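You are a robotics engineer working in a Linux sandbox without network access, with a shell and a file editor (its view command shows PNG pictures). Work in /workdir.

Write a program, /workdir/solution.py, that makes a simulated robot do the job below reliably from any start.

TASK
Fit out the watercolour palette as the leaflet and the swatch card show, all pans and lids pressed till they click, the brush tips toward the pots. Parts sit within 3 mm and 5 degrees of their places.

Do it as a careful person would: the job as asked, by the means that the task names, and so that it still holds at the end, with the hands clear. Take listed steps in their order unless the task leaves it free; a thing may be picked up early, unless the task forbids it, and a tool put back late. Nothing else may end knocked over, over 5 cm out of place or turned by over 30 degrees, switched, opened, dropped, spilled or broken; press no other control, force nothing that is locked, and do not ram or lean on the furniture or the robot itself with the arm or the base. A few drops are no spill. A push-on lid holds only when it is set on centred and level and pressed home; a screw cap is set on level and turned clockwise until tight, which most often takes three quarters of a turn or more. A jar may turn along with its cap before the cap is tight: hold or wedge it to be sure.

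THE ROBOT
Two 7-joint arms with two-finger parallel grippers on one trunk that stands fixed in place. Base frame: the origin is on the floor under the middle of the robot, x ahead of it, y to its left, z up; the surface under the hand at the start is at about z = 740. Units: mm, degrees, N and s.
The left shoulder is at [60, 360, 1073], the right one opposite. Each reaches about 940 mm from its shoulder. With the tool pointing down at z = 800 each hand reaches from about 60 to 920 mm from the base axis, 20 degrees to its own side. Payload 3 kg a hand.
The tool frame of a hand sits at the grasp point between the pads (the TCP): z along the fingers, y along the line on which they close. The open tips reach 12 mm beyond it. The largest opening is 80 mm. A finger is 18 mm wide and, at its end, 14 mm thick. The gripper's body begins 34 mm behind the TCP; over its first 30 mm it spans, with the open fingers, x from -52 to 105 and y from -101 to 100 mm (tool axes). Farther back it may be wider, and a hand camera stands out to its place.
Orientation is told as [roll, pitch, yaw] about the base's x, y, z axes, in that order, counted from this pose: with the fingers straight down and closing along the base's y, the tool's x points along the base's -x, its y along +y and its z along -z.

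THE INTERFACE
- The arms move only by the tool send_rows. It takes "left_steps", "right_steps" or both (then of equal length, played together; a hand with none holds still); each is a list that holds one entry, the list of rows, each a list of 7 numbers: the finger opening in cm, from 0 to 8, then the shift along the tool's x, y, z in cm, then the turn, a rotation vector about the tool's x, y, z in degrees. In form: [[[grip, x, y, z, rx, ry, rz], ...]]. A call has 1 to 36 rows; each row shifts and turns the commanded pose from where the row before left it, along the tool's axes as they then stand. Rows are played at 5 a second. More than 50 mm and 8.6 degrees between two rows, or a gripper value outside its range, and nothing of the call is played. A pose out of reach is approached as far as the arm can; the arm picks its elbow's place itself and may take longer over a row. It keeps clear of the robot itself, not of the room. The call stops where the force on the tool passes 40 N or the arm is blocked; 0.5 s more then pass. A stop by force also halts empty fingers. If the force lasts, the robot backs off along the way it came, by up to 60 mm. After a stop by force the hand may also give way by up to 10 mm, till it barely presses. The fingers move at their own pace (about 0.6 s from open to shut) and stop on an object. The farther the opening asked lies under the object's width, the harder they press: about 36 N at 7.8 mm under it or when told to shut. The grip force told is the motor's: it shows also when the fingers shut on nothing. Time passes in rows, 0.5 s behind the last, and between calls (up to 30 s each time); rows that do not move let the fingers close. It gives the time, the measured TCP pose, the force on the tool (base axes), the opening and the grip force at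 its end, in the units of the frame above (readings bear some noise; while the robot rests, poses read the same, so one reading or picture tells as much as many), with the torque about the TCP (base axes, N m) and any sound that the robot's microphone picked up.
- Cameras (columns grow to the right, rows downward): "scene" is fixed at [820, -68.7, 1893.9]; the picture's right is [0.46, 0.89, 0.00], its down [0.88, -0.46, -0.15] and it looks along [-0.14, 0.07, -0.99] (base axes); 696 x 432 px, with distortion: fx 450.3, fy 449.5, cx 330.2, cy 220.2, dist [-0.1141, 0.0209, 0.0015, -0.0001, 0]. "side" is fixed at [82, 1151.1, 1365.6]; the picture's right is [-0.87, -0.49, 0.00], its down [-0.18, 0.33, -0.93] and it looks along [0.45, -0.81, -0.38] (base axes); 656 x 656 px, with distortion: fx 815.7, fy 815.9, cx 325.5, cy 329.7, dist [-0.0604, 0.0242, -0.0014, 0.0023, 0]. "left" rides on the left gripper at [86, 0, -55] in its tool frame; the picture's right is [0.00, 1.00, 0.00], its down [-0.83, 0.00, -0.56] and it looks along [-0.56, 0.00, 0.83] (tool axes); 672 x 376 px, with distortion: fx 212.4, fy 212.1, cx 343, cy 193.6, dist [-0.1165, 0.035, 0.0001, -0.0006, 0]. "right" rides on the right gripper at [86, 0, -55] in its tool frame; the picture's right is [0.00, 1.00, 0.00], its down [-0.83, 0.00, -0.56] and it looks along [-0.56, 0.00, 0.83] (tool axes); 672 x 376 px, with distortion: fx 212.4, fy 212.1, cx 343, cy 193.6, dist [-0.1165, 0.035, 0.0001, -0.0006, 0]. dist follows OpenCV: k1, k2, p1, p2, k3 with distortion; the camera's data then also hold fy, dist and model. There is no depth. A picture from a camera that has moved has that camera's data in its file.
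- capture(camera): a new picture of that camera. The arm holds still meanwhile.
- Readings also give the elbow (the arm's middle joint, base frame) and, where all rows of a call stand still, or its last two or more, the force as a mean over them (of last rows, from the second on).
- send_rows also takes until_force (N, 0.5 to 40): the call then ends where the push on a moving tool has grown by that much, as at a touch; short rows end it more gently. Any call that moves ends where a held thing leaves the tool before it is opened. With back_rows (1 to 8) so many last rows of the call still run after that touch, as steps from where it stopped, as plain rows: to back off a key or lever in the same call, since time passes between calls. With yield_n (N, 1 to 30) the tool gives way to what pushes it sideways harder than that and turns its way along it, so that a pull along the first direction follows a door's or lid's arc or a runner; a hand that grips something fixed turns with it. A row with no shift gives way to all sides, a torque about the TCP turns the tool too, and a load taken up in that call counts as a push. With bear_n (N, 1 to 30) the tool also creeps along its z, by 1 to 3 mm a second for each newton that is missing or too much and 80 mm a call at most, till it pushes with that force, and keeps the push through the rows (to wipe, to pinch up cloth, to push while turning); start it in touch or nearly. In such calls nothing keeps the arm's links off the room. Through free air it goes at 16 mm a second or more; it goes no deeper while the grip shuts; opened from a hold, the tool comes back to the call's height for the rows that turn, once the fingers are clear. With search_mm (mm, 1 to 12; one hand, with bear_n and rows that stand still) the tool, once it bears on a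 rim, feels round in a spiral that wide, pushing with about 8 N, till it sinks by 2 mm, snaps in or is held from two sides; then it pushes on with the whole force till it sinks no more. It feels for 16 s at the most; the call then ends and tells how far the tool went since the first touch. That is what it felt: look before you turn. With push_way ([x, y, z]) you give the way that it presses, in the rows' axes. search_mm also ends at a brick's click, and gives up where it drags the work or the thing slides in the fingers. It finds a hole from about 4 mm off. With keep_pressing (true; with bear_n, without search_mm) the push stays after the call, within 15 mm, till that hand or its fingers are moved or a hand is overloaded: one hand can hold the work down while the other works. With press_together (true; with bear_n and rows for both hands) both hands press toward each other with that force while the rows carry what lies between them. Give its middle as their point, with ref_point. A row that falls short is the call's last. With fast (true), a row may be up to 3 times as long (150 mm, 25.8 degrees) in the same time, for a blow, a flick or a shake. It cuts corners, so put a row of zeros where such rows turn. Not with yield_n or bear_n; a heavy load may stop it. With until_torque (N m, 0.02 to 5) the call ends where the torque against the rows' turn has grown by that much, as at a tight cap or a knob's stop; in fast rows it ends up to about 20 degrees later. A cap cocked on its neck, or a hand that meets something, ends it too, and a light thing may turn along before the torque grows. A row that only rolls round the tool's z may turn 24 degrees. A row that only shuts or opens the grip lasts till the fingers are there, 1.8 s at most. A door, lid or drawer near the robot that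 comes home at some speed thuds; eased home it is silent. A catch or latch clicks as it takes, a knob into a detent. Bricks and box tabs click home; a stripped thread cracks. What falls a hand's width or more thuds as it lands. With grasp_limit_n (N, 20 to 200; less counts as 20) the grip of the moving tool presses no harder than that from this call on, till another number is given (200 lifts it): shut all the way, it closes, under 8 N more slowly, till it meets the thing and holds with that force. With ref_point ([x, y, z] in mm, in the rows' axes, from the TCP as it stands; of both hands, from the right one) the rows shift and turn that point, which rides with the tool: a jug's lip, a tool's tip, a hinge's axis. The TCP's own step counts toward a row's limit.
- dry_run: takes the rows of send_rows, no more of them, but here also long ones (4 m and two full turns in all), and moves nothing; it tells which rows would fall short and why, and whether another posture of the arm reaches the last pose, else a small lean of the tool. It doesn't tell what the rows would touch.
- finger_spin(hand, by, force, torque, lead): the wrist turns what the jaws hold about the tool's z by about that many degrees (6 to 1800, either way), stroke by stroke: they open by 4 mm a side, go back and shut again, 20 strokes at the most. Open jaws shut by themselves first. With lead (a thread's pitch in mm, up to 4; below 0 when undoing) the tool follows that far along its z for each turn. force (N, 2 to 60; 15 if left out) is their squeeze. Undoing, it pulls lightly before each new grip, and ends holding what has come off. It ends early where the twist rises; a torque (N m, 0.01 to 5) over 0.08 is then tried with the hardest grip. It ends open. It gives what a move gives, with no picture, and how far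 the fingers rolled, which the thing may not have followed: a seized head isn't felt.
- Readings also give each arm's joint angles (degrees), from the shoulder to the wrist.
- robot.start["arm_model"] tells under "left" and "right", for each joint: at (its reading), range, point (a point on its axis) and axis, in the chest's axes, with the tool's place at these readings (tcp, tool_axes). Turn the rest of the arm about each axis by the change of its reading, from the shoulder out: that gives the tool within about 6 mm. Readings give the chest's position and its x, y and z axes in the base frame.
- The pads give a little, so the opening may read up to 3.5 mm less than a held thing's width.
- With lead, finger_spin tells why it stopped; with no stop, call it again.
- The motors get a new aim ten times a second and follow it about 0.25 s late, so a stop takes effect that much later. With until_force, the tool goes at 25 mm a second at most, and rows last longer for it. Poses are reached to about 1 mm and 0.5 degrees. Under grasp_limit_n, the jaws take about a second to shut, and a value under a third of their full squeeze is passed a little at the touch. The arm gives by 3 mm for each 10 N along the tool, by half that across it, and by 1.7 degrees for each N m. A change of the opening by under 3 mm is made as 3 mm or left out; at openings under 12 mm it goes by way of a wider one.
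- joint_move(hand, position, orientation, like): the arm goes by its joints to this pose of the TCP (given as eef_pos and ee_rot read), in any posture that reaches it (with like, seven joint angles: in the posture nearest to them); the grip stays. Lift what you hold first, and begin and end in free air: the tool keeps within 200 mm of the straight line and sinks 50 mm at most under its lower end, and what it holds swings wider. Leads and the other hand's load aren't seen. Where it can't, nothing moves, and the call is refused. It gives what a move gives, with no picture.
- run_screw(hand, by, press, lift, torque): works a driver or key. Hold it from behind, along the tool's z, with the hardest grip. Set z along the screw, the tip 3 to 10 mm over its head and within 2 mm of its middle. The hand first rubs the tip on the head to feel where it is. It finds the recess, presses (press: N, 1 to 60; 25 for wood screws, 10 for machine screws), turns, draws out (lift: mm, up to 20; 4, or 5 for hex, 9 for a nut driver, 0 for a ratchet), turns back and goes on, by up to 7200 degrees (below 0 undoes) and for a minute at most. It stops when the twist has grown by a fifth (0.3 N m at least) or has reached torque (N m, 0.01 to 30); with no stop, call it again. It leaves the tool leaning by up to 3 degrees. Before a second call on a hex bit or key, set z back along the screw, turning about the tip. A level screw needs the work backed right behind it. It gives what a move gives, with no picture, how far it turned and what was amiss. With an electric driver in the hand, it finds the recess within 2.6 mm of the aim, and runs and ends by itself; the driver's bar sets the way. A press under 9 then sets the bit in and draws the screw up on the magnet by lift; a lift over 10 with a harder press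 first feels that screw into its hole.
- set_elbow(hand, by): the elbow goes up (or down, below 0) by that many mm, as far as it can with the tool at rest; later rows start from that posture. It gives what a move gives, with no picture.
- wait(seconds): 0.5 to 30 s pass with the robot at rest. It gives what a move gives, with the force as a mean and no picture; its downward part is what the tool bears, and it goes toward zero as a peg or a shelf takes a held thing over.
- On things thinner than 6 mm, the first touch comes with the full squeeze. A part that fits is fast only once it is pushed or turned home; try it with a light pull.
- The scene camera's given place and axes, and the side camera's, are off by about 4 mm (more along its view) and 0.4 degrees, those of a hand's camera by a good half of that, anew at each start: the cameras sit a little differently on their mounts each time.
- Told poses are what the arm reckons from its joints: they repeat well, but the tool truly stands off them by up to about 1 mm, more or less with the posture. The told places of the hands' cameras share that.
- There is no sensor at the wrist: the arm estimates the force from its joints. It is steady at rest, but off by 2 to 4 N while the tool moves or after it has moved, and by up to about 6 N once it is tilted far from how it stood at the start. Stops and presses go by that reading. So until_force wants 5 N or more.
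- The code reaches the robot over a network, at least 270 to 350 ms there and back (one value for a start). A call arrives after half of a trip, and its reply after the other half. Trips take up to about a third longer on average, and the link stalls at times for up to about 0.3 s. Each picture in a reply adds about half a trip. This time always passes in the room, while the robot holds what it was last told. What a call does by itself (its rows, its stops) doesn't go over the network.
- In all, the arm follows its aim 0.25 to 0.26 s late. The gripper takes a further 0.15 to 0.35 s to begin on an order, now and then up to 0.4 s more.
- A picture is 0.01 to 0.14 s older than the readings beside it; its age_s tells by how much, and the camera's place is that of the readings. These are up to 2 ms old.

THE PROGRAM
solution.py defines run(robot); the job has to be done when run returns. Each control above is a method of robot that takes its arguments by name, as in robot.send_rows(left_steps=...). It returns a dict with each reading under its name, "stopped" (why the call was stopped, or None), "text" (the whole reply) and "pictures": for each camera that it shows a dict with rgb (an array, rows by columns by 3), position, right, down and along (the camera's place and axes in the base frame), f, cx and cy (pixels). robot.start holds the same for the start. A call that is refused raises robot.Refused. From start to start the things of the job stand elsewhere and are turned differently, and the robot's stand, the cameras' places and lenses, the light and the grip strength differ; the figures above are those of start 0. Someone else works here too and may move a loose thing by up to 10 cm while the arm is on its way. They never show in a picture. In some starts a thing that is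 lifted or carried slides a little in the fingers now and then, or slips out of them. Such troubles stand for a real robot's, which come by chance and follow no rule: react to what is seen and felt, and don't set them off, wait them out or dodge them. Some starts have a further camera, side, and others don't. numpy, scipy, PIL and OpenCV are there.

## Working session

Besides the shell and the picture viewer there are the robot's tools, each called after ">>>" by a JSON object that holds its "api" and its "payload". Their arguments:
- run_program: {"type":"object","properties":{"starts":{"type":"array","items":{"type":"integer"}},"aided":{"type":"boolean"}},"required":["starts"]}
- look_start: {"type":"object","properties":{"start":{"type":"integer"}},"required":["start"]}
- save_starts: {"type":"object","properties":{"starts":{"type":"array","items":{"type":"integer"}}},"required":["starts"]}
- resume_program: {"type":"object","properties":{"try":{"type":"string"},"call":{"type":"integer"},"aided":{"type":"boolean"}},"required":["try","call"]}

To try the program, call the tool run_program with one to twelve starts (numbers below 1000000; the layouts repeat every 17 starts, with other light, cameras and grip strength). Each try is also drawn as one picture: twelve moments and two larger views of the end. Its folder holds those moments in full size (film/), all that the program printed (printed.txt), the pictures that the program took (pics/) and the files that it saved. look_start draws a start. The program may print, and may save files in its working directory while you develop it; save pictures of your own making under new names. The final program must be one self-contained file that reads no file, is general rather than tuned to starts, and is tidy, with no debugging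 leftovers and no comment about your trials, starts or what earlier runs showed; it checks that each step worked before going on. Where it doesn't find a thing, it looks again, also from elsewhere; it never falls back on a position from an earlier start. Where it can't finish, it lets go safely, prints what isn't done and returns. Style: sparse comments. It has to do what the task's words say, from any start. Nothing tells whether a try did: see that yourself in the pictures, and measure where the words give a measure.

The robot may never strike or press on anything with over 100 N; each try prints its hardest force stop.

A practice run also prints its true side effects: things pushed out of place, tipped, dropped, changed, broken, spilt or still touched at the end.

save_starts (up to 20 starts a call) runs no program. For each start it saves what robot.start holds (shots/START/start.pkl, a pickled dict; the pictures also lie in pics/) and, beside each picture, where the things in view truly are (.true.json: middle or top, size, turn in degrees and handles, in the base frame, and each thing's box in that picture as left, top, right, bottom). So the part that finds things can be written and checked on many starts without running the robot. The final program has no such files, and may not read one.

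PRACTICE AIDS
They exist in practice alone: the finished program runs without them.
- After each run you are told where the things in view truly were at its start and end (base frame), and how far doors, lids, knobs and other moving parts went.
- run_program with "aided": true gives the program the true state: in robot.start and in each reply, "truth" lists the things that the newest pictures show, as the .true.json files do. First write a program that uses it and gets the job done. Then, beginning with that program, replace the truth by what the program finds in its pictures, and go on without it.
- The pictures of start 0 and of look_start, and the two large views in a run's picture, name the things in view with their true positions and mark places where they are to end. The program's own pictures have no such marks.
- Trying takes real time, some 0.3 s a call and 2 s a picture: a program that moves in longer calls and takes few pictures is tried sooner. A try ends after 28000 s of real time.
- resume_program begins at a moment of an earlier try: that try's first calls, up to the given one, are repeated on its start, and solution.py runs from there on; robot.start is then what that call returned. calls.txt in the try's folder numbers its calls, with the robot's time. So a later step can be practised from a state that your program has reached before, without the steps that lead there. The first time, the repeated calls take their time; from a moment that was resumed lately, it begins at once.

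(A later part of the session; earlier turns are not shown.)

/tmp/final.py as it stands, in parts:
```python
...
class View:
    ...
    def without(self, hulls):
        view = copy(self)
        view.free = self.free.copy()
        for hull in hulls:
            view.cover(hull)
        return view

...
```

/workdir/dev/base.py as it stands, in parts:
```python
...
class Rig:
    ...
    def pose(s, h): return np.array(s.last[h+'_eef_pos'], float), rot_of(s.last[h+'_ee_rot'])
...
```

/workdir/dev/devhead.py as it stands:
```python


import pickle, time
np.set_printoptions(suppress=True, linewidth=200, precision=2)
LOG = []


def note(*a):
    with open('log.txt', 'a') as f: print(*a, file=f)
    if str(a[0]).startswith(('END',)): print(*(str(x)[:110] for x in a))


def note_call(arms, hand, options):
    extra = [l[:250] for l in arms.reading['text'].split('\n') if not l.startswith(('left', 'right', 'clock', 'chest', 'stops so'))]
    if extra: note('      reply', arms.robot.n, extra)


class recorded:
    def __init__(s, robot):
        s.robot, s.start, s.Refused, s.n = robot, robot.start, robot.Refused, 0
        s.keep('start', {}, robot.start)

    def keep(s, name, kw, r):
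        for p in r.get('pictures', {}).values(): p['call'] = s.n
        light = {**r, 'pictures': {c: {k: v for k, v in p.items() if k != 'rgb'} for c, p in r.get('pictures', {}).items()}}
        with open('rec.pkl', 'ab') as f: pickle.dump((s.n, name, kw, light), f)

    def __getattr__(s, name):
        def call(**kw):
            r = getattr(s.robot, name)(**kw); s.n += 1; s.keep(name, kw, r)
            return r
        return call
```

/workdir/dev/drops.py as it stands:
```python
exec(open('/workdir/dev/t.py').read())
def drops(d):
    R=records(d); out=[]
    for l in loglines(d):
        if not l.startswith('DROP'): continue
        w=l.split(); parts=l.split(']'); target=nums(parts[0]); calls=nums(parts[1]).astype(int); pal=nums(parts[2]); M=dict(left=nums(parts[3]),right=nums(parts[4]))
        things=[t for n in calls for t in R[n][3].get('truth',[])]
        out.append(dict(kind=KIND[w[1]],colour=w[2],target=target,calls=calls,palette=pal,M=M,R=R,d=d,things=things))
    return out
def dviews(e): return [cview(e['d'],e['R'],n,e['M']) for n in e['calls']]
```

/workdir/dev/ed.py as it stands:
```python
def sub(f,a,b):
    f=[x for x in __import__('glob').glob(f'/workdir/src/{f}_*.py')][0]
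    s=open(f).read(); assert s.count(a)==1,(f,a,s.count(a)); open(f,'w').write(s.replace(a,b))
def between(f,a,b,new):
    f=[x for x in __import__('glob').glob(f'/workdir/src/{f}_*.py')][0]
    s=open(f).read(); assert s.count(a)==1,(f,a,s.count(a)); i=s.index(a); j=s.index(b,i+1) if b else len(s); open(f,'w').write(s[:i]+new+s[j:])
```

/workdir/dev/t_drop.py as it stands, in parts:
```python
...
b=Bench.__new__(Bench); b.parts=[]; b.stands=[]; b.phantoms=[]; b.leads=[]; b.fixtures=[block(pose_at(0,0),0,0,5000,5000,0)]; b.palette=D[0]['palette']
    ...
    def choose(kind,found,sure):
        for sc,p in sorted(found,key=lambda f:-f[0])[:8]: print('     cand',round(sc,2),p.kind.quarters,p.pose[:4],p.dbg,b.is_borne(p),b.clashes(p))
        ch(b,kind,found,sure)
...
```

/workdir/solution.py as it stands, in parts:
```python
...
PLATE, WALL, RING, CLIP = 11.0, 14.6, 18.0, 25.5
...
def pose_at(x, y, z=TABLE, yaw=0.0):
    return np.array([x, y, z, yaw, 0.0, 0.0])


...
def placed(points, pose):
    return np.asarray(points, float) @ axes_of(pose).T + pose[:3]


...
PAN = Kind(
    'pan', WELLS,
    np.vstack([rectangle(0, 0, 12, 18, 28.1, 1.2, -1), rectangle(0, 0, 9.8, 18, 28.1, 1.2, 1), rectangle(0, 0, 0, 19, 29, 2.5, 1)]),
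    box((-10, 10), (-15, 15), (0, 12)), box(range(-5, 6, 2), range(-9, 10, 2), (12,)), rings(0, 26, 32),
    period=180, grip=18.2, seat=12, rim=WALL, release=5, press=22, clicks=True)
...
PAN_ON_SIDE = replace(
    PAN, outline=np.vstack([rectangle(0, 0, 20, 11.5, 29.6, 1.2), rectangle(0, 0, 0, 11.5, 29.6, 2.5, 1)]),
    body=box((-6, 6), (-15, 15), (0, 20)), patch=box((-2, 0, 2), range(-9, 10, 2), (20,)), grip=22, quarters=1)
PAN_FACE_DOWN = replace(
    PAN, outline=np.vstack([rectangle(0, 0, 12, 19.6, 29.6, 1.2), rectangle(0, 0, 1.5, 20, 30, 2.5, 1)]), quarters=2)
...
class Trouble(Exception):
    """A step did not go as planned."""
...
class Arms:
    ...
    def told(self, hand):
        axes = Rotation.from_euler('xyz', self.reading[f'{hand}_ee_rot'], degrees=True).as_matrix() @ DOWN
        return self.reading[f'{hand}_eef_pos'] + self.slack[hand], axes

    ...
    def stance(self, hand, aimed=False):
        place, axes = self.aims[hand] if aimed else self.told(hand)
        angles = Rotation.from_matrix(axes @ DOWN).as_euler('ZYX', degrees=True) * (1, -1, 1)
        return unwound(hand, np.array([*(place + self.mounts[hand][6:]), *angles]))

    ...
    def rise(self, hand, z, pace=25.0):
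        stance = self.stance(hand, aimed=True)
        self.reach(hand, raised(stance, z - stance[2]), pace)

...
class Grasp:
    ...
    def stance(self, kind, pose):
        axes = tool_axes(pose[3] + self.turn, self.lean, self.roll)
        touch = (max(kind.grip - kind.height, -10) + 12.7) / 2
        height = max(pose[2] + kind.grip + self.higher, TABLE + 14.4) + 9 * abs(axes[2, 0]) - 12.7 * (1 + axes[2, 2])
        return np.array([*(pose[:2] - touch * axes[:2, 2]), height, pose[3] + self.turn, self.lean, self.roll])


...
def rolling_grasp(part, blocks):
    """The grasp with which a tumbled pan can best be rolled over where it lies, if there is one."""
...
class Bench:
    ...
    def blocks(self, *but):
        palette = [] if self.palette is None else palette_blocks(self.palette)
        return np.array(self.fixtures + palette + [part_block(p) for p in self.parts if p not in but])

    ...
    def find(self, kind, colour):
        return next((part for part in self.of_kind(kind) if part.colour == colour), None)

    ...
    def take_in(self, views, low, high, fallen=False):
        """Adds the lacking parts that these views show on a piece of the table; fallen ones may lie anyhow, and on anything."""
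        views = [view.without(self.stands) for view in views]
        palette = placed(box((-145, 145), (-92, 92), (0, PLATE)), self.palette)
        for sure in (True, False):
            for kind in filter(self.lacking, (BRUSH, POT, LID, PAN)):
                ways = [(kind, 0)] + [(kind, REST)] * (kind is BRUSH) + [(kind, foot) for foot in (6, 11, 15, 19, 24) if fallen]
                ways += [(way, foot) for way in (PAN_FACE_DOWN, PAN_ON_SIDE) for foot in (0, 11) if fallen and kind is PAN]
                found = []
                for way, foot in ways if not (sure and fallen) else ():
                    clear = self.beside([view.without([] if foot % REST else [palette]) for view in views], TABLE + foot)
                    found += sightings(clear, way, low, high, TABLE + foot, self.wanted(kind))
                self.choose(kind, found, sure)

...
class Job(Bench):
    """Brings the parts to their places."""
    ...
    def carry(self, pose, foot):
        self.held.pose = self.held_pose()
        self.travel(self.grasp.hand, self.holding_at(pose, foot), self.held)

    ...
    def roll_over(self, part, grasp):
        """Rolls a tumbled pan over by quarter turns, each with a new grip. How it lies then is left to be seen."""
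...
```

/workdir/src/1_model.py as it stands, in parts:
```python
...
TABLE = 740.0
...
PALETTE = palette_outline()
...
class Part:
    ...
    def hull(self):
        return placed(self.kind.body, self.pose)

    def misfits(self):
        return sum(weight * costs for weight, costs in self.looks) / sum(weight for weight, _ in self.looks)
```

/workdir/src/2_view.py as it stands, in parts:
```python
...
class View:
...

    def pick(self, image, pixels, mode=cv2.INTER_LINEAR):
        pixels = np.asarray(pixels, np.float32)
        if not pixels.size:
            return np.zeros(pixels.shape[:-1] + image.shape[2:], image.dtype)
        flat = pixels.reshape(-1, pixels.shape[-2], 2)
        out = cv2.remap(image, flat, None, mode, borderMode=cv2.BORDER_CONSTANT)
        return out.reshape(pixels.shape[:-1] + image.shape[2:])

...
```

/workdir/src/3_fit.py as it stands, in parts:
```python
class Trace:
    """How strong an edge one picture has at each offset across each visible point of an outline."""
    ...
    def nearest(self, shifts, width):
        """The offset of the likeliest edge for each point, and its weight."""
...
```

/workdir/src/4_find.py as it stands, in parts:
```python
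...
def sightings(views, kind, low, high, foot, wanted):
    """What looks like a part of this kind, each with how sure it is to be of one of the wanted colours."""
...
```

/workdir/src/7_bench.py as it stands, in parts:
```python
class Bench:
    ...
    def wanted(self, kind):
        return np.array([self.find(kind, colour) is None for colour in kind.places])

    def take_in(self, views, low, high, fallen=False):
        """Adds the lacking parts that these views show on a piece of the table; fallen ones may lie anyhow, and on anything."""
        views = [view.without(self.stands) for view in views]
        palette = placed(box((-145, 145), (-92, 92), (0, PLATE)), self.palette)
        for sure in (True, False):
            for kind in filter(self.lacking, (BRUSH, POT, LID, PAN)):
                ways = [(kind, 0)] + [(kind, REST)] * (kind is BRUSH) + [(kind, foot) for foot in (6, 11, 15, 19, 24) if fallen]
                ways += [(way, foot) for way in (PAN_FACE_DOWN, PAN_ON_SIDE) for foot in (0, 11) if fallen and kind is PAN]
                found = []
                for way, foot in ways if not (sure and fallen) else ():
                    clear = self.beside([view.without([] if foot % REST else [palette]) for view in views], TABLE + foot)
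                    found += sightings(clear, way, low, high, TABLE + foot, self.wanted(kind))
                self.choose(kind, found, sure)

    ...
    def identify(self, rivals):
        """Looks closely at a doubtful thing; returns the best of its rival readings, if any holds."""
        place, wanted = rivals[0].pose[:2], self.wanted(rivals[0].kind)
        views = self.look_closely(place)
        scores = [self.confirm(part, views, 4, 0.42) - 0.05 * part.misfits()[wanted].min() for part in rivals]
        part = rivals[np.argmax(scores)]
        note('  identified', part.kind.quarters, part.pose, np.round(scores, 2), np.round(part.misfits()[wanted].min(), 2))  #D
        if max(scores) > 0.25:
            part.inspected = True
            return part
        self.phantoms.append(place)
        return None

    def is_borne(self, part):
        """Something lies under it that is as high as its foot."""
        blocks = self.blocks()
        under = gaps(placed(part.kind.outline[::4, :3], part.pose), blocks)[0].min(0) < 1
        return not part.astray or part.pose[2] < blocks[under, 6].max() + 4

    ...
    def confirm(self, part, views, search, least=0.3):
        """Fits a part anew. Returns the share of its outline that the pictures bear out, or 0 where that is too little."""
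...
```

View /workdir/v/a.png

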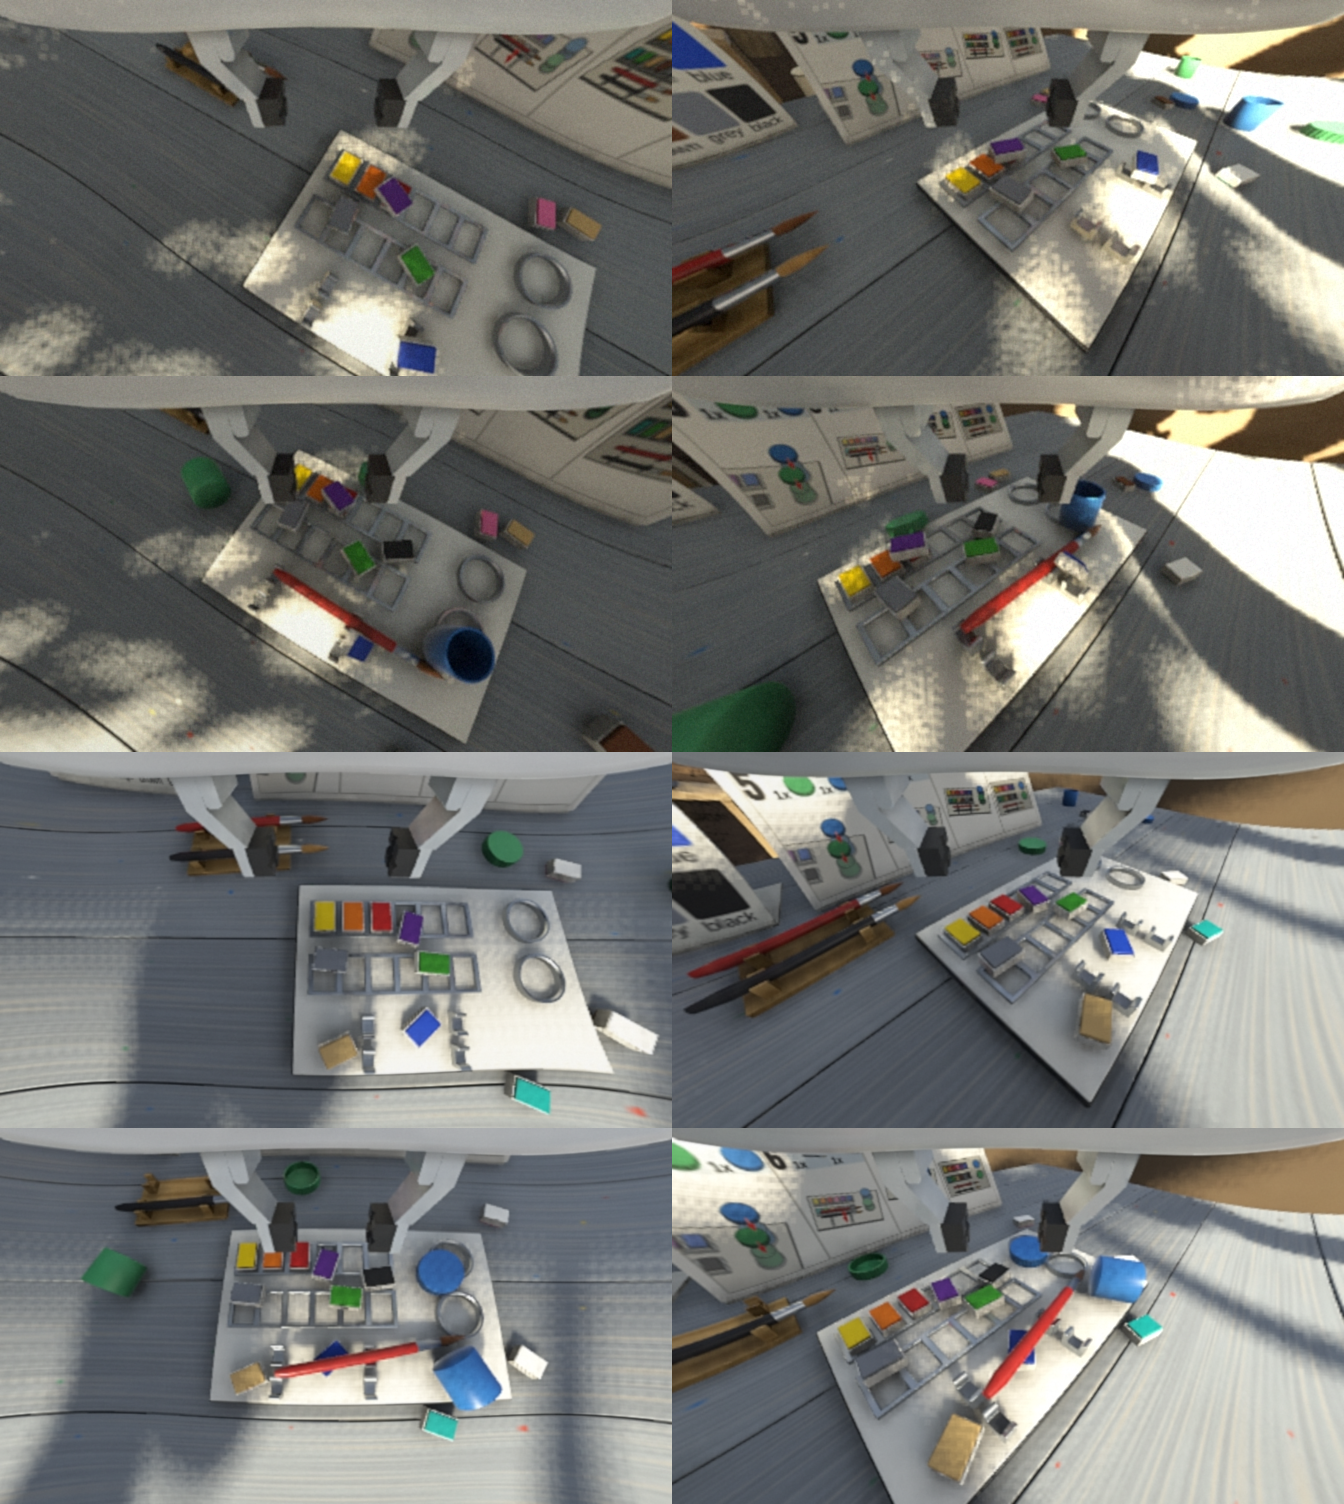

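```bash
cd /workdir && python - <<'E'
exec(open('dev/ed.py').read())
sub(2,'''    def pick(self, image''','''    def within(self, hull):
        view = self.without([hull])
        view.free = cv2.erode(self.free - view.free, np.ones((7, 7), np.uint8))
        return view

    def pick(self, image''')
sub(7,'''                    found += sightings(clear, way, low, high, TABLE + foot, self.wanted(kind))
''','''                    found += [(score - self.shows_through(part, clear), part)
                              for score, part in sightings(clear, way, low, high, TABLE + foot, self.wanted(kind))]
''')
sub(7,'''scores = [self.confirm(part, views, 4, 0.42) - 0.05 * part.misfits()[wanted].min() for part in rivals]''',
'''scores = [self.confirm(part, views, 4, 0.42) - 0.05 * part.misfits()[wanted].min() - self.shows_through(part, views) for part in rivals]''')
sub(7,'''    def is_borne(self, part):''','''    def shows_through(self, part, views):
        """How much of the palette is to be seen where a part would hide it. An empty well looks much like a pan."""
        traces = [Trace(view.within(part.hull()), PALETTE, self.palette, 3) for view in views if part.astray]
        weights = [weight for trace in traces for weight in trace.nearest(0 * trace.rows, 1.2)[1]]
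        part.thru = round(sum(weights) / (len(weights) + 6), 2)  #D
        return sum(weights) / (len(weights) + 6)

    def is_borne(self, part):''')
s=open('dev/t_drop.py').read()
s=s.replace("p.dbg,b.is_borne","p.dbg,p.thru,b.is_borne").replace("[:8]","[:6]")
open('dev/t_drop.py','w').write(s)
E
(python dev/t_drop.py runs/015_start19 'pan' > /tmp/d19.txt 2>&1 &  python dev/t_drop.py runs/015_start0 'pan' > /tmp/d0.txt 2>&1; wait); grep -v confirm /tmp/d19.txt | cut -c1-200 | head -90
```

```text
===== pink pan [765.24 -96.65] ([809.0, -87.0, 746.0], 104.0, 0, [740.0, 752.0])
     cand 0.95 0 [808.26 -87.04 740.   104.7 ] [0.38 0.61 0.86] 0.0 True False
     cand 0.9 0 [806.84 -87.13 746.   105.7 ] [0.55 0.48 2.48] 0.0 False False
     cand 0.89 2 [693.28   2.38 751.    94.13] [0.57 0.57 0.09] 0.25 True False
     cand 0.84 2 [692.92  28.66 751.    91.12] [0.63 0.63 0.13] 0.41 True False
     cand 0.77 0 [807.07 -89.18 751.   104.27] [0.47 0.47 3.44] 0.0 False False
     cand 0.74 0 [806.15 -88.78 755.   106.12] [0.43 0.49 3.66] 0.0 False False
  seen pan 0 [808.26 -87.04 740.   104.7 ] 0.95 [0.38 0.61 0.86] 1
  identified 0 [809.62 -86.3  740.   105.22   0.     0.  ] [ 0.56  0.25 -0.04] 0.54
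  -> (0, array([809.62, -86.3 , 740.  , 105.22,   0.  ,   0.  ])) 15s
===== purple pan [742.17  70.34] ([738.0, 66.0, 769.0], 153.0, 0, [763.0, 775.0])
     cand 1.28 0 [737.69  67.3  764.   152.36] [0.77 0.67 1.45] 0.09 True False
     cand 0.99 0 [740.01  65.93 759.   146.  ] [0.63 0.5  1.45] 0.07 True False
     cand 0.92 0 [802.86 -75.02 755.   104.55] [0.76 0.54 7.55] 0.0 True False
     cand 0.91 2 [804.25 -76.91 751.   104.46] [0.72 0.5  6.23] 0.0 True False
     cand 0.84 0 [801.45 -72.26 759.   104.72] [0.76 0.47 7.73] 0.0 False False
     cand 0.83 0 [806.08 -82.21 746.   104.95] [0.69 0.53 7.79] 0.0 True False
  seen pan 0 [737.69  67.3  764.   152.36] 1.28 [0.77 0.67 1.45] 1
  identified 0 [738.55  65.67 762.85 154.41  -1.76  -2.44] [0.45 0.42 0.35] 1.67
  -> (0, array([738.55,  65.67, 762.85, 154.41,  -1.76,  -2.44])) 14s
===== blue pan [636.2   -5.71] ([633.0, -6.0, 771.0], -161.0, 0, [765.0, 777.0])
     cand 1.39 0 [634.24  -5.99 764.    18.71] [0.77 0.64 0.41] 0.0 True False
     cand 0.88 0 [634.3   -5.74 759.    18.84] [0.48 0.41 0.35] 0.0 True False
     cand 0.85 0 [633.83  -6.18 755.    19.86] [0.42 0.45 0.34] 0.0 True False
     cand 0.72 0 [634.25  -6.11 751.    20.48] [0.4  0.34 0.4 ] 0.0 True False
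     cand 0.7 1 [618.06  75.68 751.    89.69] [0.33 0.39 0.37] 0.0 True False
     cand 0.65 0 [641.93 -16.61 751.    20.47] [0.33 0.34 0.38] 0.0 True False
  seen pan 0 [634.24  -5.99 764.    18.71] 1.39 [0.77 0.64 0.41] 1
  identified 0 [633.65  -5.74 766.08  18.83  -0.14  -0.85] [ 0.8   0.43  0.44 -0.02 -0.09 -0.01  0.15] 0.45
  -> (0, array([633.65,  -5.74, 766.08,  18.83,  -0.14,  -0.85])) 14s
===== teal pan [599.22 -59.72] ([553.0, -108.0, 746.0], 154.0, 180, [740.0, 752.0])
     cand 1.57 2 [ 553.65 -107.19  740.    154.62] [0.84 0.73 0.09] 0.0 True False
     cand 1.04 0 [ 553.89 -108.16  740.    154.09] [0.84 0.63 8.7 ] 0.0 True False
     cand 0.67 1 [498.59  48.46 751.    95.58] [0.28 0.46 1.16] 0.0 False False
     cand 0.64 1 [ 551.26 -103.72  740.    156.51] [0.34 0.3  0.08] 0.0 True False
     cand 0.64 1 [509.95  65.87 751.   154.83] [0.23 0.44 0.72] 0.0 False False
     cand 0.64 2 [637.22  71.3  751.    85.42] [0.3  0.4  1.33] 0.0 True False
  seen pan 2 [ 553.65 -107.19  740.    154.62] 1.57 [0.84 0.73 0.09] 1
  identified 2 [ 553.45 -106.88  740.    155.02    0.      0.  ] [ 0.6   0.09 -0.  ] 0.32
  -> (2, array([ 553.45, -106.88,  740.  ,  155.02,    0.  ,    0.  ])) 15s
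===== green pan [702.2   10.32] ([696.0, 20.0, 761.0], 151.0, 0, [755.0, 767.0])
     cand 1.36 0 [696.67  20.69 755.   150.26] [0.73 0.77 1.82] 0.05 True False
     cand 1.12 0 [698.39  19.29 751.   151.34] [0.74 0.53 1.93] 0.05 True False
     cand 0.9 0 [696.88  19.68 746.   151.23] [0.53 0.52 1.8 ] 0.05 True False
     cand 0.86 2 [697.48  18.97 751.   150.93] [0.74 0.63 9.58] 0.04 True False
     cand 0.81 2 [619.98  81.81 751.    81.93] [0.35 0.47 0.25] 0.0 True False
     cand 0.8 2 [ 560.84 -100.12  751.    154.75] [0.48 0.43 2.04] 0.0 True False
  seen pan 0 [696.67  20.69 755.   150.26] 1.36 [0.73 0.77 1.82] 1
  identified 0 [696.56  20.74 755.31 149.13   1.08  -0.9 ] [ 0.54  0.53 -0.2   0.05] 1.81
  -> (0, array([696.56,  20.74, 755.31, 149.13,   1.08,  -0.9 ])) 15s
===== brown pan [ 650.26 -142.7 ] ([669.0, -250.0, 746.0], 64.0, 0, [740.0, 752.0])
     cand 1.25 0 [ 669.22 -250.25  740.     63.54] [0.61 0.65 0.25] 0.0 True False
     cand 0.96 0 [ 665.77 -244.01  746.     64.05] [0.54 0.53 2.06] 0.0 False False
     cand 0.88 0 [ 554.93 -106.54  746.    153.47] [0.62 0.46 4.05] 0.0 True False
     cand 0.87 0 [ 668.41 -243.51  751.     64.35] [0.53 0.46 2.43] 0.0 False False
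     cand 0.86 0 [ 667.99 -241.62  755.     63.74] [0.53 0.49 3.18] 0.0 False False
     cand 0.85 0 [ 663.12 -240.48  759.     64.38] [0.54 0.47 3.23] 0.0 False False
  seen pan 0 [ 669.22 -250.25  740.     63.54] 1.25 [0.61 0.65 0.25] 1
  identified 0 [ 669.35 -249.76  740.     64.69    0.      0.  ] [0.67 0.27] 0.26
  -> (0, array([ 669.35, -249.76,  740.  ,   64.69,    0.  ,    0.  ])) 14s
===== grey pan [700.16 110.32] ([702.0, 97.0, 761.0], -83.0, 0, [755.0, 767.0])
     cand 0.69 2 [580.71 215.63 740.    26.1 ] [0.26 0.5  1.33] 0.0 True False
     cand 0.67 2 [704.3   95.35 751.    96.12] [0.31 0.51 1.39] 0.08 True False
     cand 0.65 0 [580.22 216.25 740.    24.83] [0.26 0.46 1.31] 0.0 True False
     cand 0.64 0 [702.71  97.07 755.    96.41] [0.3  0.51 1.71] 0.09 True False
     cand 0.64 0 [704.34  94.68 751.    95.47] [0.31 0.5  2.01] 0.08 True False
     cand 0.63 0 [623.74 191.91 740.   171.82] [0.22 0.41 0.12] 0.0 True False
  seen pan 2 [580.71 215.63 740.    26.1 ] 0.69 [0.26 0.5  1.33] 1
  identified 2 [583.56 224.08 740.   132.68   0.     0.  ] [-0.07 -0.07 -0.08 -0.07 -0.07 -0.06 -0.07 -0.06] 1.26
  seen pan 2 [704.3   95.35 751.    96.12] 0.67 [0.31 0.51 1.39] 1
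  identified 0 [702.55  97.54 755.19  96.75   0.81  -0.35] [ 0.39  0.4   0.34 -0.16] 1.88
  -> (0, array([702.55,  97.54, 755.19,  96.75,   0.81,  -0.35])) 15s
===== black pan [730.22 -39.67] None
     cand 1.49 0 [720.06 -10.73 755.    46.28] [0.78 0.83 1.15] 0.06 True False
     cand 1.17 0 [721.64 -11.94 751.    46.38] [0.77 0.52 1.16] 0.07 True False
     cand 1.1 2 [721.29 -11.65 751.    48.54] [0.77 0.56 3.16] 0.07 True False
     cand 0.94 0 [718.31  -9.32 759.    47.03] [0.51 0.57 1.14] 0.07 False False
     cand 0.91 0 [719.8   -9.99 746.    46.8 ] [0.5  0.52 1.17] 0.05 True False
     cand 0.77 0 [804.58 -84.84 746.   103.68] [0.58 0.56 7.33] 0.0 True False
  seen pan 0 [720.06 -10.73 755.    46.28] 1.49 [0.78 0.83 1.15] 1
  identified 0 [719.69 -11.01 755.3   46.16  -1.24   2.23] [0.68 0.62 0.5  0.38] 1.1
  -> (0, array([719.69, -11.01, 755.3 ,  46.16,  -1.24,   2.23])) 14s
===== blue pot [675.23 -79.69] ([680.0, -63.0, 774.0], 175.0, 13, [750.0, 797.0])
===== green lid [778.18  40.35] None
===== green pot [660.14 146.3 ] ([687.0, 201.0, 760.0], 154.0, 90, [734.0, 786.0])
===== red brush [660.19  30.3 ] ([643.0, -10.0, 763.0], -92.0, 75, [753.0, 773.0])
```

```bash
cd /workdir && grep -v confirm /tmp/d0.txt | cut -c1-200 | grep -A9 -E '== (pink|grey|green pan|purple)'
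```

```text
===== pink pan [664.65 -96.22] ([709.0, -170.0, 746.0], -18.0, 180, [740.0, 752.0])
     cand 1.44 2 [ 709.25 -169.43  740.    161.09] [0.69 0.76 0.22] 0.0 True False
     cand 1.2 0 [ 709.61 -169.96  740.    161.97] [0.69 0.76 4.98] 0.0 True False
     cand 1.18 2 [592.11  27.13 751.    89.18] [0.64 0.83 0.46] 0.26 True False
     cand 1.17 2 [594.75 -23.22 751.    89.89] [0.71 0.64 0.1 ] 0.17 True False
     cand 1.15 0 [642.72  50.03 764.    89.69] [0.79 0.89 8.12] 0.13 True False
     cand 1.11 0 [591.82 -20.77 746.    90.32] [0.63 0.85 3.8 ] 0.18 True False
  seen pan 2 [ 709.25 -169.43  740.    161.09] 1.44 [0.69 0.76 0.22] 1
  identified 2 [ 709.24 -169.37  740.    162.36    0.      0.  ] [ 0.72  0.44 -0.  ] 0.2
  -> (2, array([ 709.24, -169.37,  740.  ,  162.36,    0.  ,    0.  ])) 15s
===== purple pan [641.8  70.8] ([630.0, 35.0, 761.0], 73.0, 0, [755.0, 767.0])
     cand 1.24 0 [629.97  35.67 755.    72.81] [0.63 0.75 1.36] 0.07 True False
     cand 1.11 0 [631.78  34.46 751.    72.99] [0.64 0.59 1.02] 0.07 True False
     cand 0.82 0 [628.42  38.5  759.    72.73] [0.5  0.47 1.45] 0.07 False False
     cand 0.79 2 [630.91  33.29 751.    73.21] [0.64 0.65 8.64] 0.06 True False
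     cand 0.74 1 [539.26   2.11 751.    88.73] [0.42 0.41 1.74] 0.0 True False
     cand 0.74 0 [630.66  33.65 746.    73.28] [0.44 0.42 1.07] 0.07 True False
  seen pan 0 [629.97  35.67 755.    72.81] 1.24 [0.63 0.75 1.36] 1
  identified 0 [630.02  35.99 754.66  72.75   2.98  -1.04] [0.62 0.6  0.1  0.38] 1.44
  -> (0, array([630.02,  35.99, 754.66,  72.75,   2.98,  -1.04])) 15s
--
===== green pan [601.74  10.84] ([597.0, 17.0, 761.0], -6.0, 0, [755.0, 767.0])
     cand 1.37 0 [597.04  17.42 755.   174.19] [0.77 0.79 1.56] 0.12 True False
     cand 1.12 0 [598.97  15.4  751.   174.48] [0.73 0.58 1.45] 0.12 True False
     cand 0.9 0 [595.02  17.27 759.   174.85] [0.51 0.56 1.53] 0.1 False False
     cand 0.86 2 [598.63  15.9  751.   173.64] [0.73 0.72 9.41] 0.12 True False
     cand 0.78 1 [491.45  90.28 751.    -0.15] [0.45 0.48 2.82] 0.0 True False
     cand 0.78 1 [538.53  -4.01 751.    88.98] [0.41 0.44 1.52] 0.0 True False
  seen pan 0 [597.04  17.42 755.   174.19] 1.37 [0.77 0.79 1.56] 1
  identified 0 [597.04  17.15 755.15 172.92  -0.66   0.47] [ 0.53  0.27  0.07 -0.21] 1.58
  -> (0, array([597.04,  17.15, 755.15, 172.92,  -0.66,   0.47])) 15s
--
===== grey pan [599.83 110.84] ([600.0, 110.0, 761.0], 174.0, 0, [755.0, 767.0])
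     cand 0.88 2 [588.01 -11.45 751.    89.73] [0.5  0.63 0.35] 0.23 True False
     cand 0.79 0 [600.53 110.58 755.   174.51] [0.31 0.58 1.54] 0.03 True False
     cand 0.77 0 [639.64  91.36 755.    89.89] [ 0.73  0.68 10.15] 0.14 True False
     cand 0.74 1 [538.12  79.35 751.    87.18] [0.35 0.46 1.41] 0.0 True False
     cand 0.73 2 [602.32 110.86 751.   173.43] [0.28 0.54 1.45] 0.02 True False
     cand 0.72 0 [588.32 -12.28 751.    90.13] [0.5  0.73 2.51] 0.39 True False
  seen pan 2 [588.01 -11.45 751.    89.73] 0.88 [0.5  0.63 0.35] 1
  identified 0 [590.07 -17.34 743.62  90.15   1.53  -1.98] [ 0.11  0.06  0.16  0.02 -0.4 ] 2.85
  seen pan 0 [600.53 110.58 755.   174.51] 0.79 [0.31 0.58 1.54] 1
```

```bash
cd /workdir && python - <<'E'
exec(open('dev/ed.py').read())
sub(7,'''ways += [(way, foot) for way in (PAN_FACE_DOWN, PAN_ON_SIDE) for foot in (0, 11) if fallen and kind is PAN]''',
'''ways += [(PAN_ON_SIDE, 0), (PAN_FACE_DOWN, 0), (PAN_FACE_DOWN, PLATE)] * (fallen and kind is PAN)''')
E
cat > dev/e7.py <<'E'

PLAN = {'orange pan': (-70, 52), 'red pan': (97, 75), 'pink pan': (6, -54), 'purple pan': (-89, 56), 'blue pan': (60, -91), 'teal pan': (-116, -1.5),
        'grey pan': (-10, 12), 'black pan': (45, 40), 'blue pot': (80, -15), 'green lid': (-40, 88), 'red brush': (-30, -30)}
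_seat, _survey = Job.seat, Job.survey
def seat(job):
    part, g, arms = job.held, job.grasp, job.arms; hand = g.hand
    uv = PLAN.pop(part.name, None)
    if uv is None: return _seat(job)
    target = placed((*uv, 0), job.palette); way = part.pose[:2] - target[:2]; way /= np.linalg.norm(way)
    still = part.name in ('teal pan', 'red brush', 'green lid', 'blue pot')
    job.carry(pose_at(*(target[:2] + way * (0 if still else 85)), TABLE, g.goal[3] + (0 if part.name == 'teal pan' else 20)), TABLE + 34)
    step = arms.told(hand)[1].T @ np.array([*(-way * (0 if still else 3.5)), 0])
    rows = [[0, *step, 0, 0, 0]] * 2 + [[(g.width + 25) / 10, *step, 0, 0, 0]] * 2 + [[(g.width + 25) / 10, 0, 0, 0, 0, 0, 0]] * 3
    arms.reading = arms.robot.send_rows(**{hand + '_steps': [[[float(x) for x in r] for r in rows]]})
    arms.aims[hand] = arms.told(hand)
    arms.openings[hand] = g.width + 25
    arms.rise(hand, arms.stance(hand)[2] + 20)
    raise Trouble('injected %s at %s' % (part.name, target[:2]))
def survey(job):
    _survey(job)
    for c in ('yellow', 'beige', 'green', 'brown'):
        part = job.find(PAN, c); g = rolling_grasp(part, job.blocks(part))
        note('STEP flip', c, job.arms.reading['clock'], g and (g.hand, g.turn), part.pose)
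        if g:
            part.kind = replace(PAN, quarters=2)
            job.roll_over(part, g); break
Job.seat, Job.survey = seat, survey
E
cat src/[0-9]*.py dev/devhead.py dev/e7.py > solution.py && python -m py_compile solution.py
```

```text
(no output)
```

>>> {"api": "run_program", "payload": {"starts": [21,22]}}

```text
start 21: the program ran to its end; ended at 168 s after 70 calls; force stops 0; side effects: none; picture: runs/016_start21/film.png
truly, at the start (base frame, mm): watercolour palette middle [632.0, 24.0, 753.0], turned -97.0 degrees; water pot middle [720.0, -261.0, 759.0], turned -157.0 degrees; water pot middle [399.0, -322.0, 759.0], turned 158.0 degrees; watercolour brush middle [717.0, 322.0, 758.0], turned -88.0 degrees; watercolour brush middle [677.0, 320.0, 758.0], turned -88.0 degrees; watercolour pan middle [621.0, -293.0, 746.0], turned -106.0 degrees; watercolour pan middle [623.0, 365.0, 746.0], turned 59.0 degrees; watercolour pan middle [432.0, -391.0, 746.0], turned 160.0 degrees; watercolour pan middle [759.0, 316.0, 746.0], turned 7.0 degrees; watercolour pan middle [518.0, 218.0, 746.0], turned 129.0 degrees; watercolour pan middle [499.0, -300.0, 746.0], turned 3.0 degrees; watercolour pan middle [350.0, 117.0, 746.0], turned -69.0 degrees; watercolour pan middle [753.0, -361.0, 746.0], turned -164.0 degrees; watercolour pan middle [779.0, -485.0, 746.0], turned -23.0 degrees; watercolour pan middle [524.0, 407.0, 746.0], turned -10.0 degrees; watercolour pan middle [461.0, 330.0, 746.0], turned -99.0 degrees
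truly, at the end (base frame, mm): watercolour palette middle [632.0, 24.0, 753.0], turned -97.0 degrees; water pot middle [720.0, -261.0, 759.0], turned -157.0 degrees; water pot middle [399.0, -322.0, 759.0], turned 158.0 degrees; watercolour brush middle [717.0, 322.0, 758.0], turned -88.0 degrees; watercolour brush middle [677.0, 320.0, 758.0], turned -88.0 degrees; watercolour pan middle [621.0, -293.0, 746.0], turned -106.0 degrees; watercolour pan middle [623.0, 365.0, 746.0], turned 59.0 degrees; watercolour pan middle [432.0, -391.0, 746.0], turned 160.0 degrees; watercolour pan middle [759.0, 316.0, 746.0], turned 7.0 degrees; watercolour pan middle [518.0, 218.0, 746.0], turned 129.0 degrees; watercolour pan middle [499.0, -300.0, 746.0], turned 3.0 degrees; watercolour pan middle [350.0, 117.0, 746.0], turned -69.0 degrees; watercolour pan middle [753.0, -361.0, 746.0], turned -164.0 degrees; watercolour pan middle [779.0, -485.0, 746.0], turned -23.0 degrees; watercolour pan middle [622.0, 422.0, 746.0], turned 10.0 degrees; watercolour pan middle [461.0, 330.0, 746.0], turned -99.0 degrees
the hand fell short
not done: the yellow pan
not done: the orange pan
not done: the red pan
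not done: the pink pan
not done: the purple pan
not done: the blue pan
not done: the teal pan
not done: the green pan
not done: the beige pan
not done: the brown pan
not done: the grey pan
not done: the black pan
not done: the blue pot
not done: the green pot
not done: the blue lid
not done: the green lid
not done: the red brush
not done: the black brush
END ['black brush', 'red brush', 'blue pot', 'green pot', 'blue lid', 'green lid', 'yellow pan', 'blue pan', 'beig 17 167.8

start 22: the program ran to its end; ended at 2620 s after 1289 calls; force stops 0; side effects: none; picture: runs/016_start22/film.png
truly, at the start (base frame, mm): watercolour palette middle [586.0, 40.0, 753.0], turned 166.0 degrees; water pot middle [816.0, -37.0, 759.0], turned 71.0 degrees; water pot middle [817.0, -171.0, 759.0], turned 53.0 degrees; watercolour brush middle [828.0, 286.0, 758.0], turned -88.0 degrees; watercolour brush middle [788.0, 285.0, 758.0], turned -88.0 degrees; watercolour pan middle [645.0, -244.0, 746.0], turned -24.0 degrees; watercolour pan middle [631.0, 211.0, 746.0], turned -170.0 degrees; watercolour pan middle [566.0, -341.0, 746.0], turned -153.0 degrees; watercolour pan middle [810.0, 41.0, 746.0], turned 109.0 degrees; watercolour pan middle [772.0, 423.0, 746.0], turned 114.0 degrees; watercolour pan middle [804.0, -333.0, 746.0], turned -20.0 degrees; watercolour pan middle [644.0, 319.0, 746.0], turned 79.0 degrees; watercolour pan middle [525.0, -136.0, 746.0], turned 102.0 degrees; watercolour pan middle [877.0, -281.0, 746.0], turned -64.0 degrees; watercolour pan middle [805.0, 137.0, 746.0], turned 50.0 degrees; watercolour pan middle [699.0, 251.0, 746.0], turned -85.0 degrees
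truly, at the end (base frame, mm): watercolour palette middle [585.0, 38.0, 753.0], turned 166.0 degrees; water pot middle [816.0, -37.0, 759.0], turned 71.0 degrees; water pot middle [817.0, -171.0, 759.0], turned 53.0 degrees; watercolour brush middle [828.0, 286.0, 758.0], turned -88.0 degrees; watercolour brush middle [788.0, 285.0, 758.0], turned -88.0 degrees; watercolour pan middle [684.0, -41.0, 757.0], turned -14.0 degrees; watercolour pan middle [658.0, -35.0, 757.0], turned 166.0 degrees; watercolour pan middle [632.0, -27.0, 757.0], turned 165.0 degrees; watercolour pan middle [606.0, -21.0, 757.0], turned -14.0 degrees; watercolour pan middle [580.0, -14.0, 757.0], turned -14.0 degrees; watercolour pan middle [554.0, -7.0, 757.0], turned -14.0 degrees; watercolour pan middle [698.0, 11.0, 757.0], turned 165.0 degrees; watercolour pan middle [672.0, 18.0, 757.0], turned 166.0 degrees; watercolour pan middle [645.0, 25.0, 757.0], turned -14.0 degrees; watercolour pan middle [619.0, 32.0, 757.0], turned -14.0 degrees; watercolour pan middle [598.0, 16.0, 765.0], turned 76.0 degrees
and fell short
black pan: the hand fell short
black pan: the hand fell short
black pan: the hand fell short
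black pan: the hand fell short
black pan: the hand fell short
black pan: the hand fell short
black pan: the hand fell short
black pan: the hand fell short
blue pot: the hand fell short
blue pot: the hand fell short
blue pot: the hand fell short
blue pot: the hand fell short
blue pot: the hand fell short
blue pot: the hand fell short
blue pot: the hand fell short
blue pot: the hand fell short
blue pot: the hand fell short
blue pot: the hand fell short
green pot: the hand fell short
green pot: the hand fell short
green pot: the hand fell short
green pot: the hand fell short
green pot: the hand fell short
green pot: the hand fell short
green pot: the hand fell short
green pot: the hand fell short
green pot: the hand fell short
green pot: the hand fell short
blue lid: the hand fell short
blue lid: the hand fell short
blue lid: the hand fell short
blue lid: the hand fell short
blue lid: the hand fell short
blue lid: the hand fell short
blue lid: the hand fell short
blue lid: the hand fell short
blue lid: the hand fell short
blue lid: the hand fell short
green lid: the hand fell short
green lid: the hand fell short
green lid: the hand fell short
green lid: the hand fell short
green lid: the hand fell short
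green lid: the hand fell short
green lid: the hand fell short
green lid: the hand fell short
green lid: the hand fell short
green lid: the hand fell short
red brush: the hand fell short
red brush: the hand fell short
red brush: the hand fell short
red brush: the hand fell short
red brush: the hand fell short
red brush: the hand fell short
red brush: the hand fell short
red brush: the hand fell short
red brush: the hand fell short
red brush: the hand fell short
black brush: the hand fell short
black brush: the hand fell short
black brush: the hand fell short
black brush: the hand fell short
black brush: the hand fell short
black brush: the hand fell short
black brush: the hand fell short
black brush: the hand fell short
black brush: the hand fell short
black brush: the hand fell short
the hand fell short
the hand fell short
the hand fell short
the hand fell short
not done: the grey pan
not done: the black pan
not done: the blue pot
not done: the green pot
not done: the blue lid
not done: the green lid
not done: the red brush
not done: the black brush
END ['red brush', 'black brush', 'blue pot', 'green pot', 'blue lid', 'green lid', 'black pan'] 17 2620.2
```

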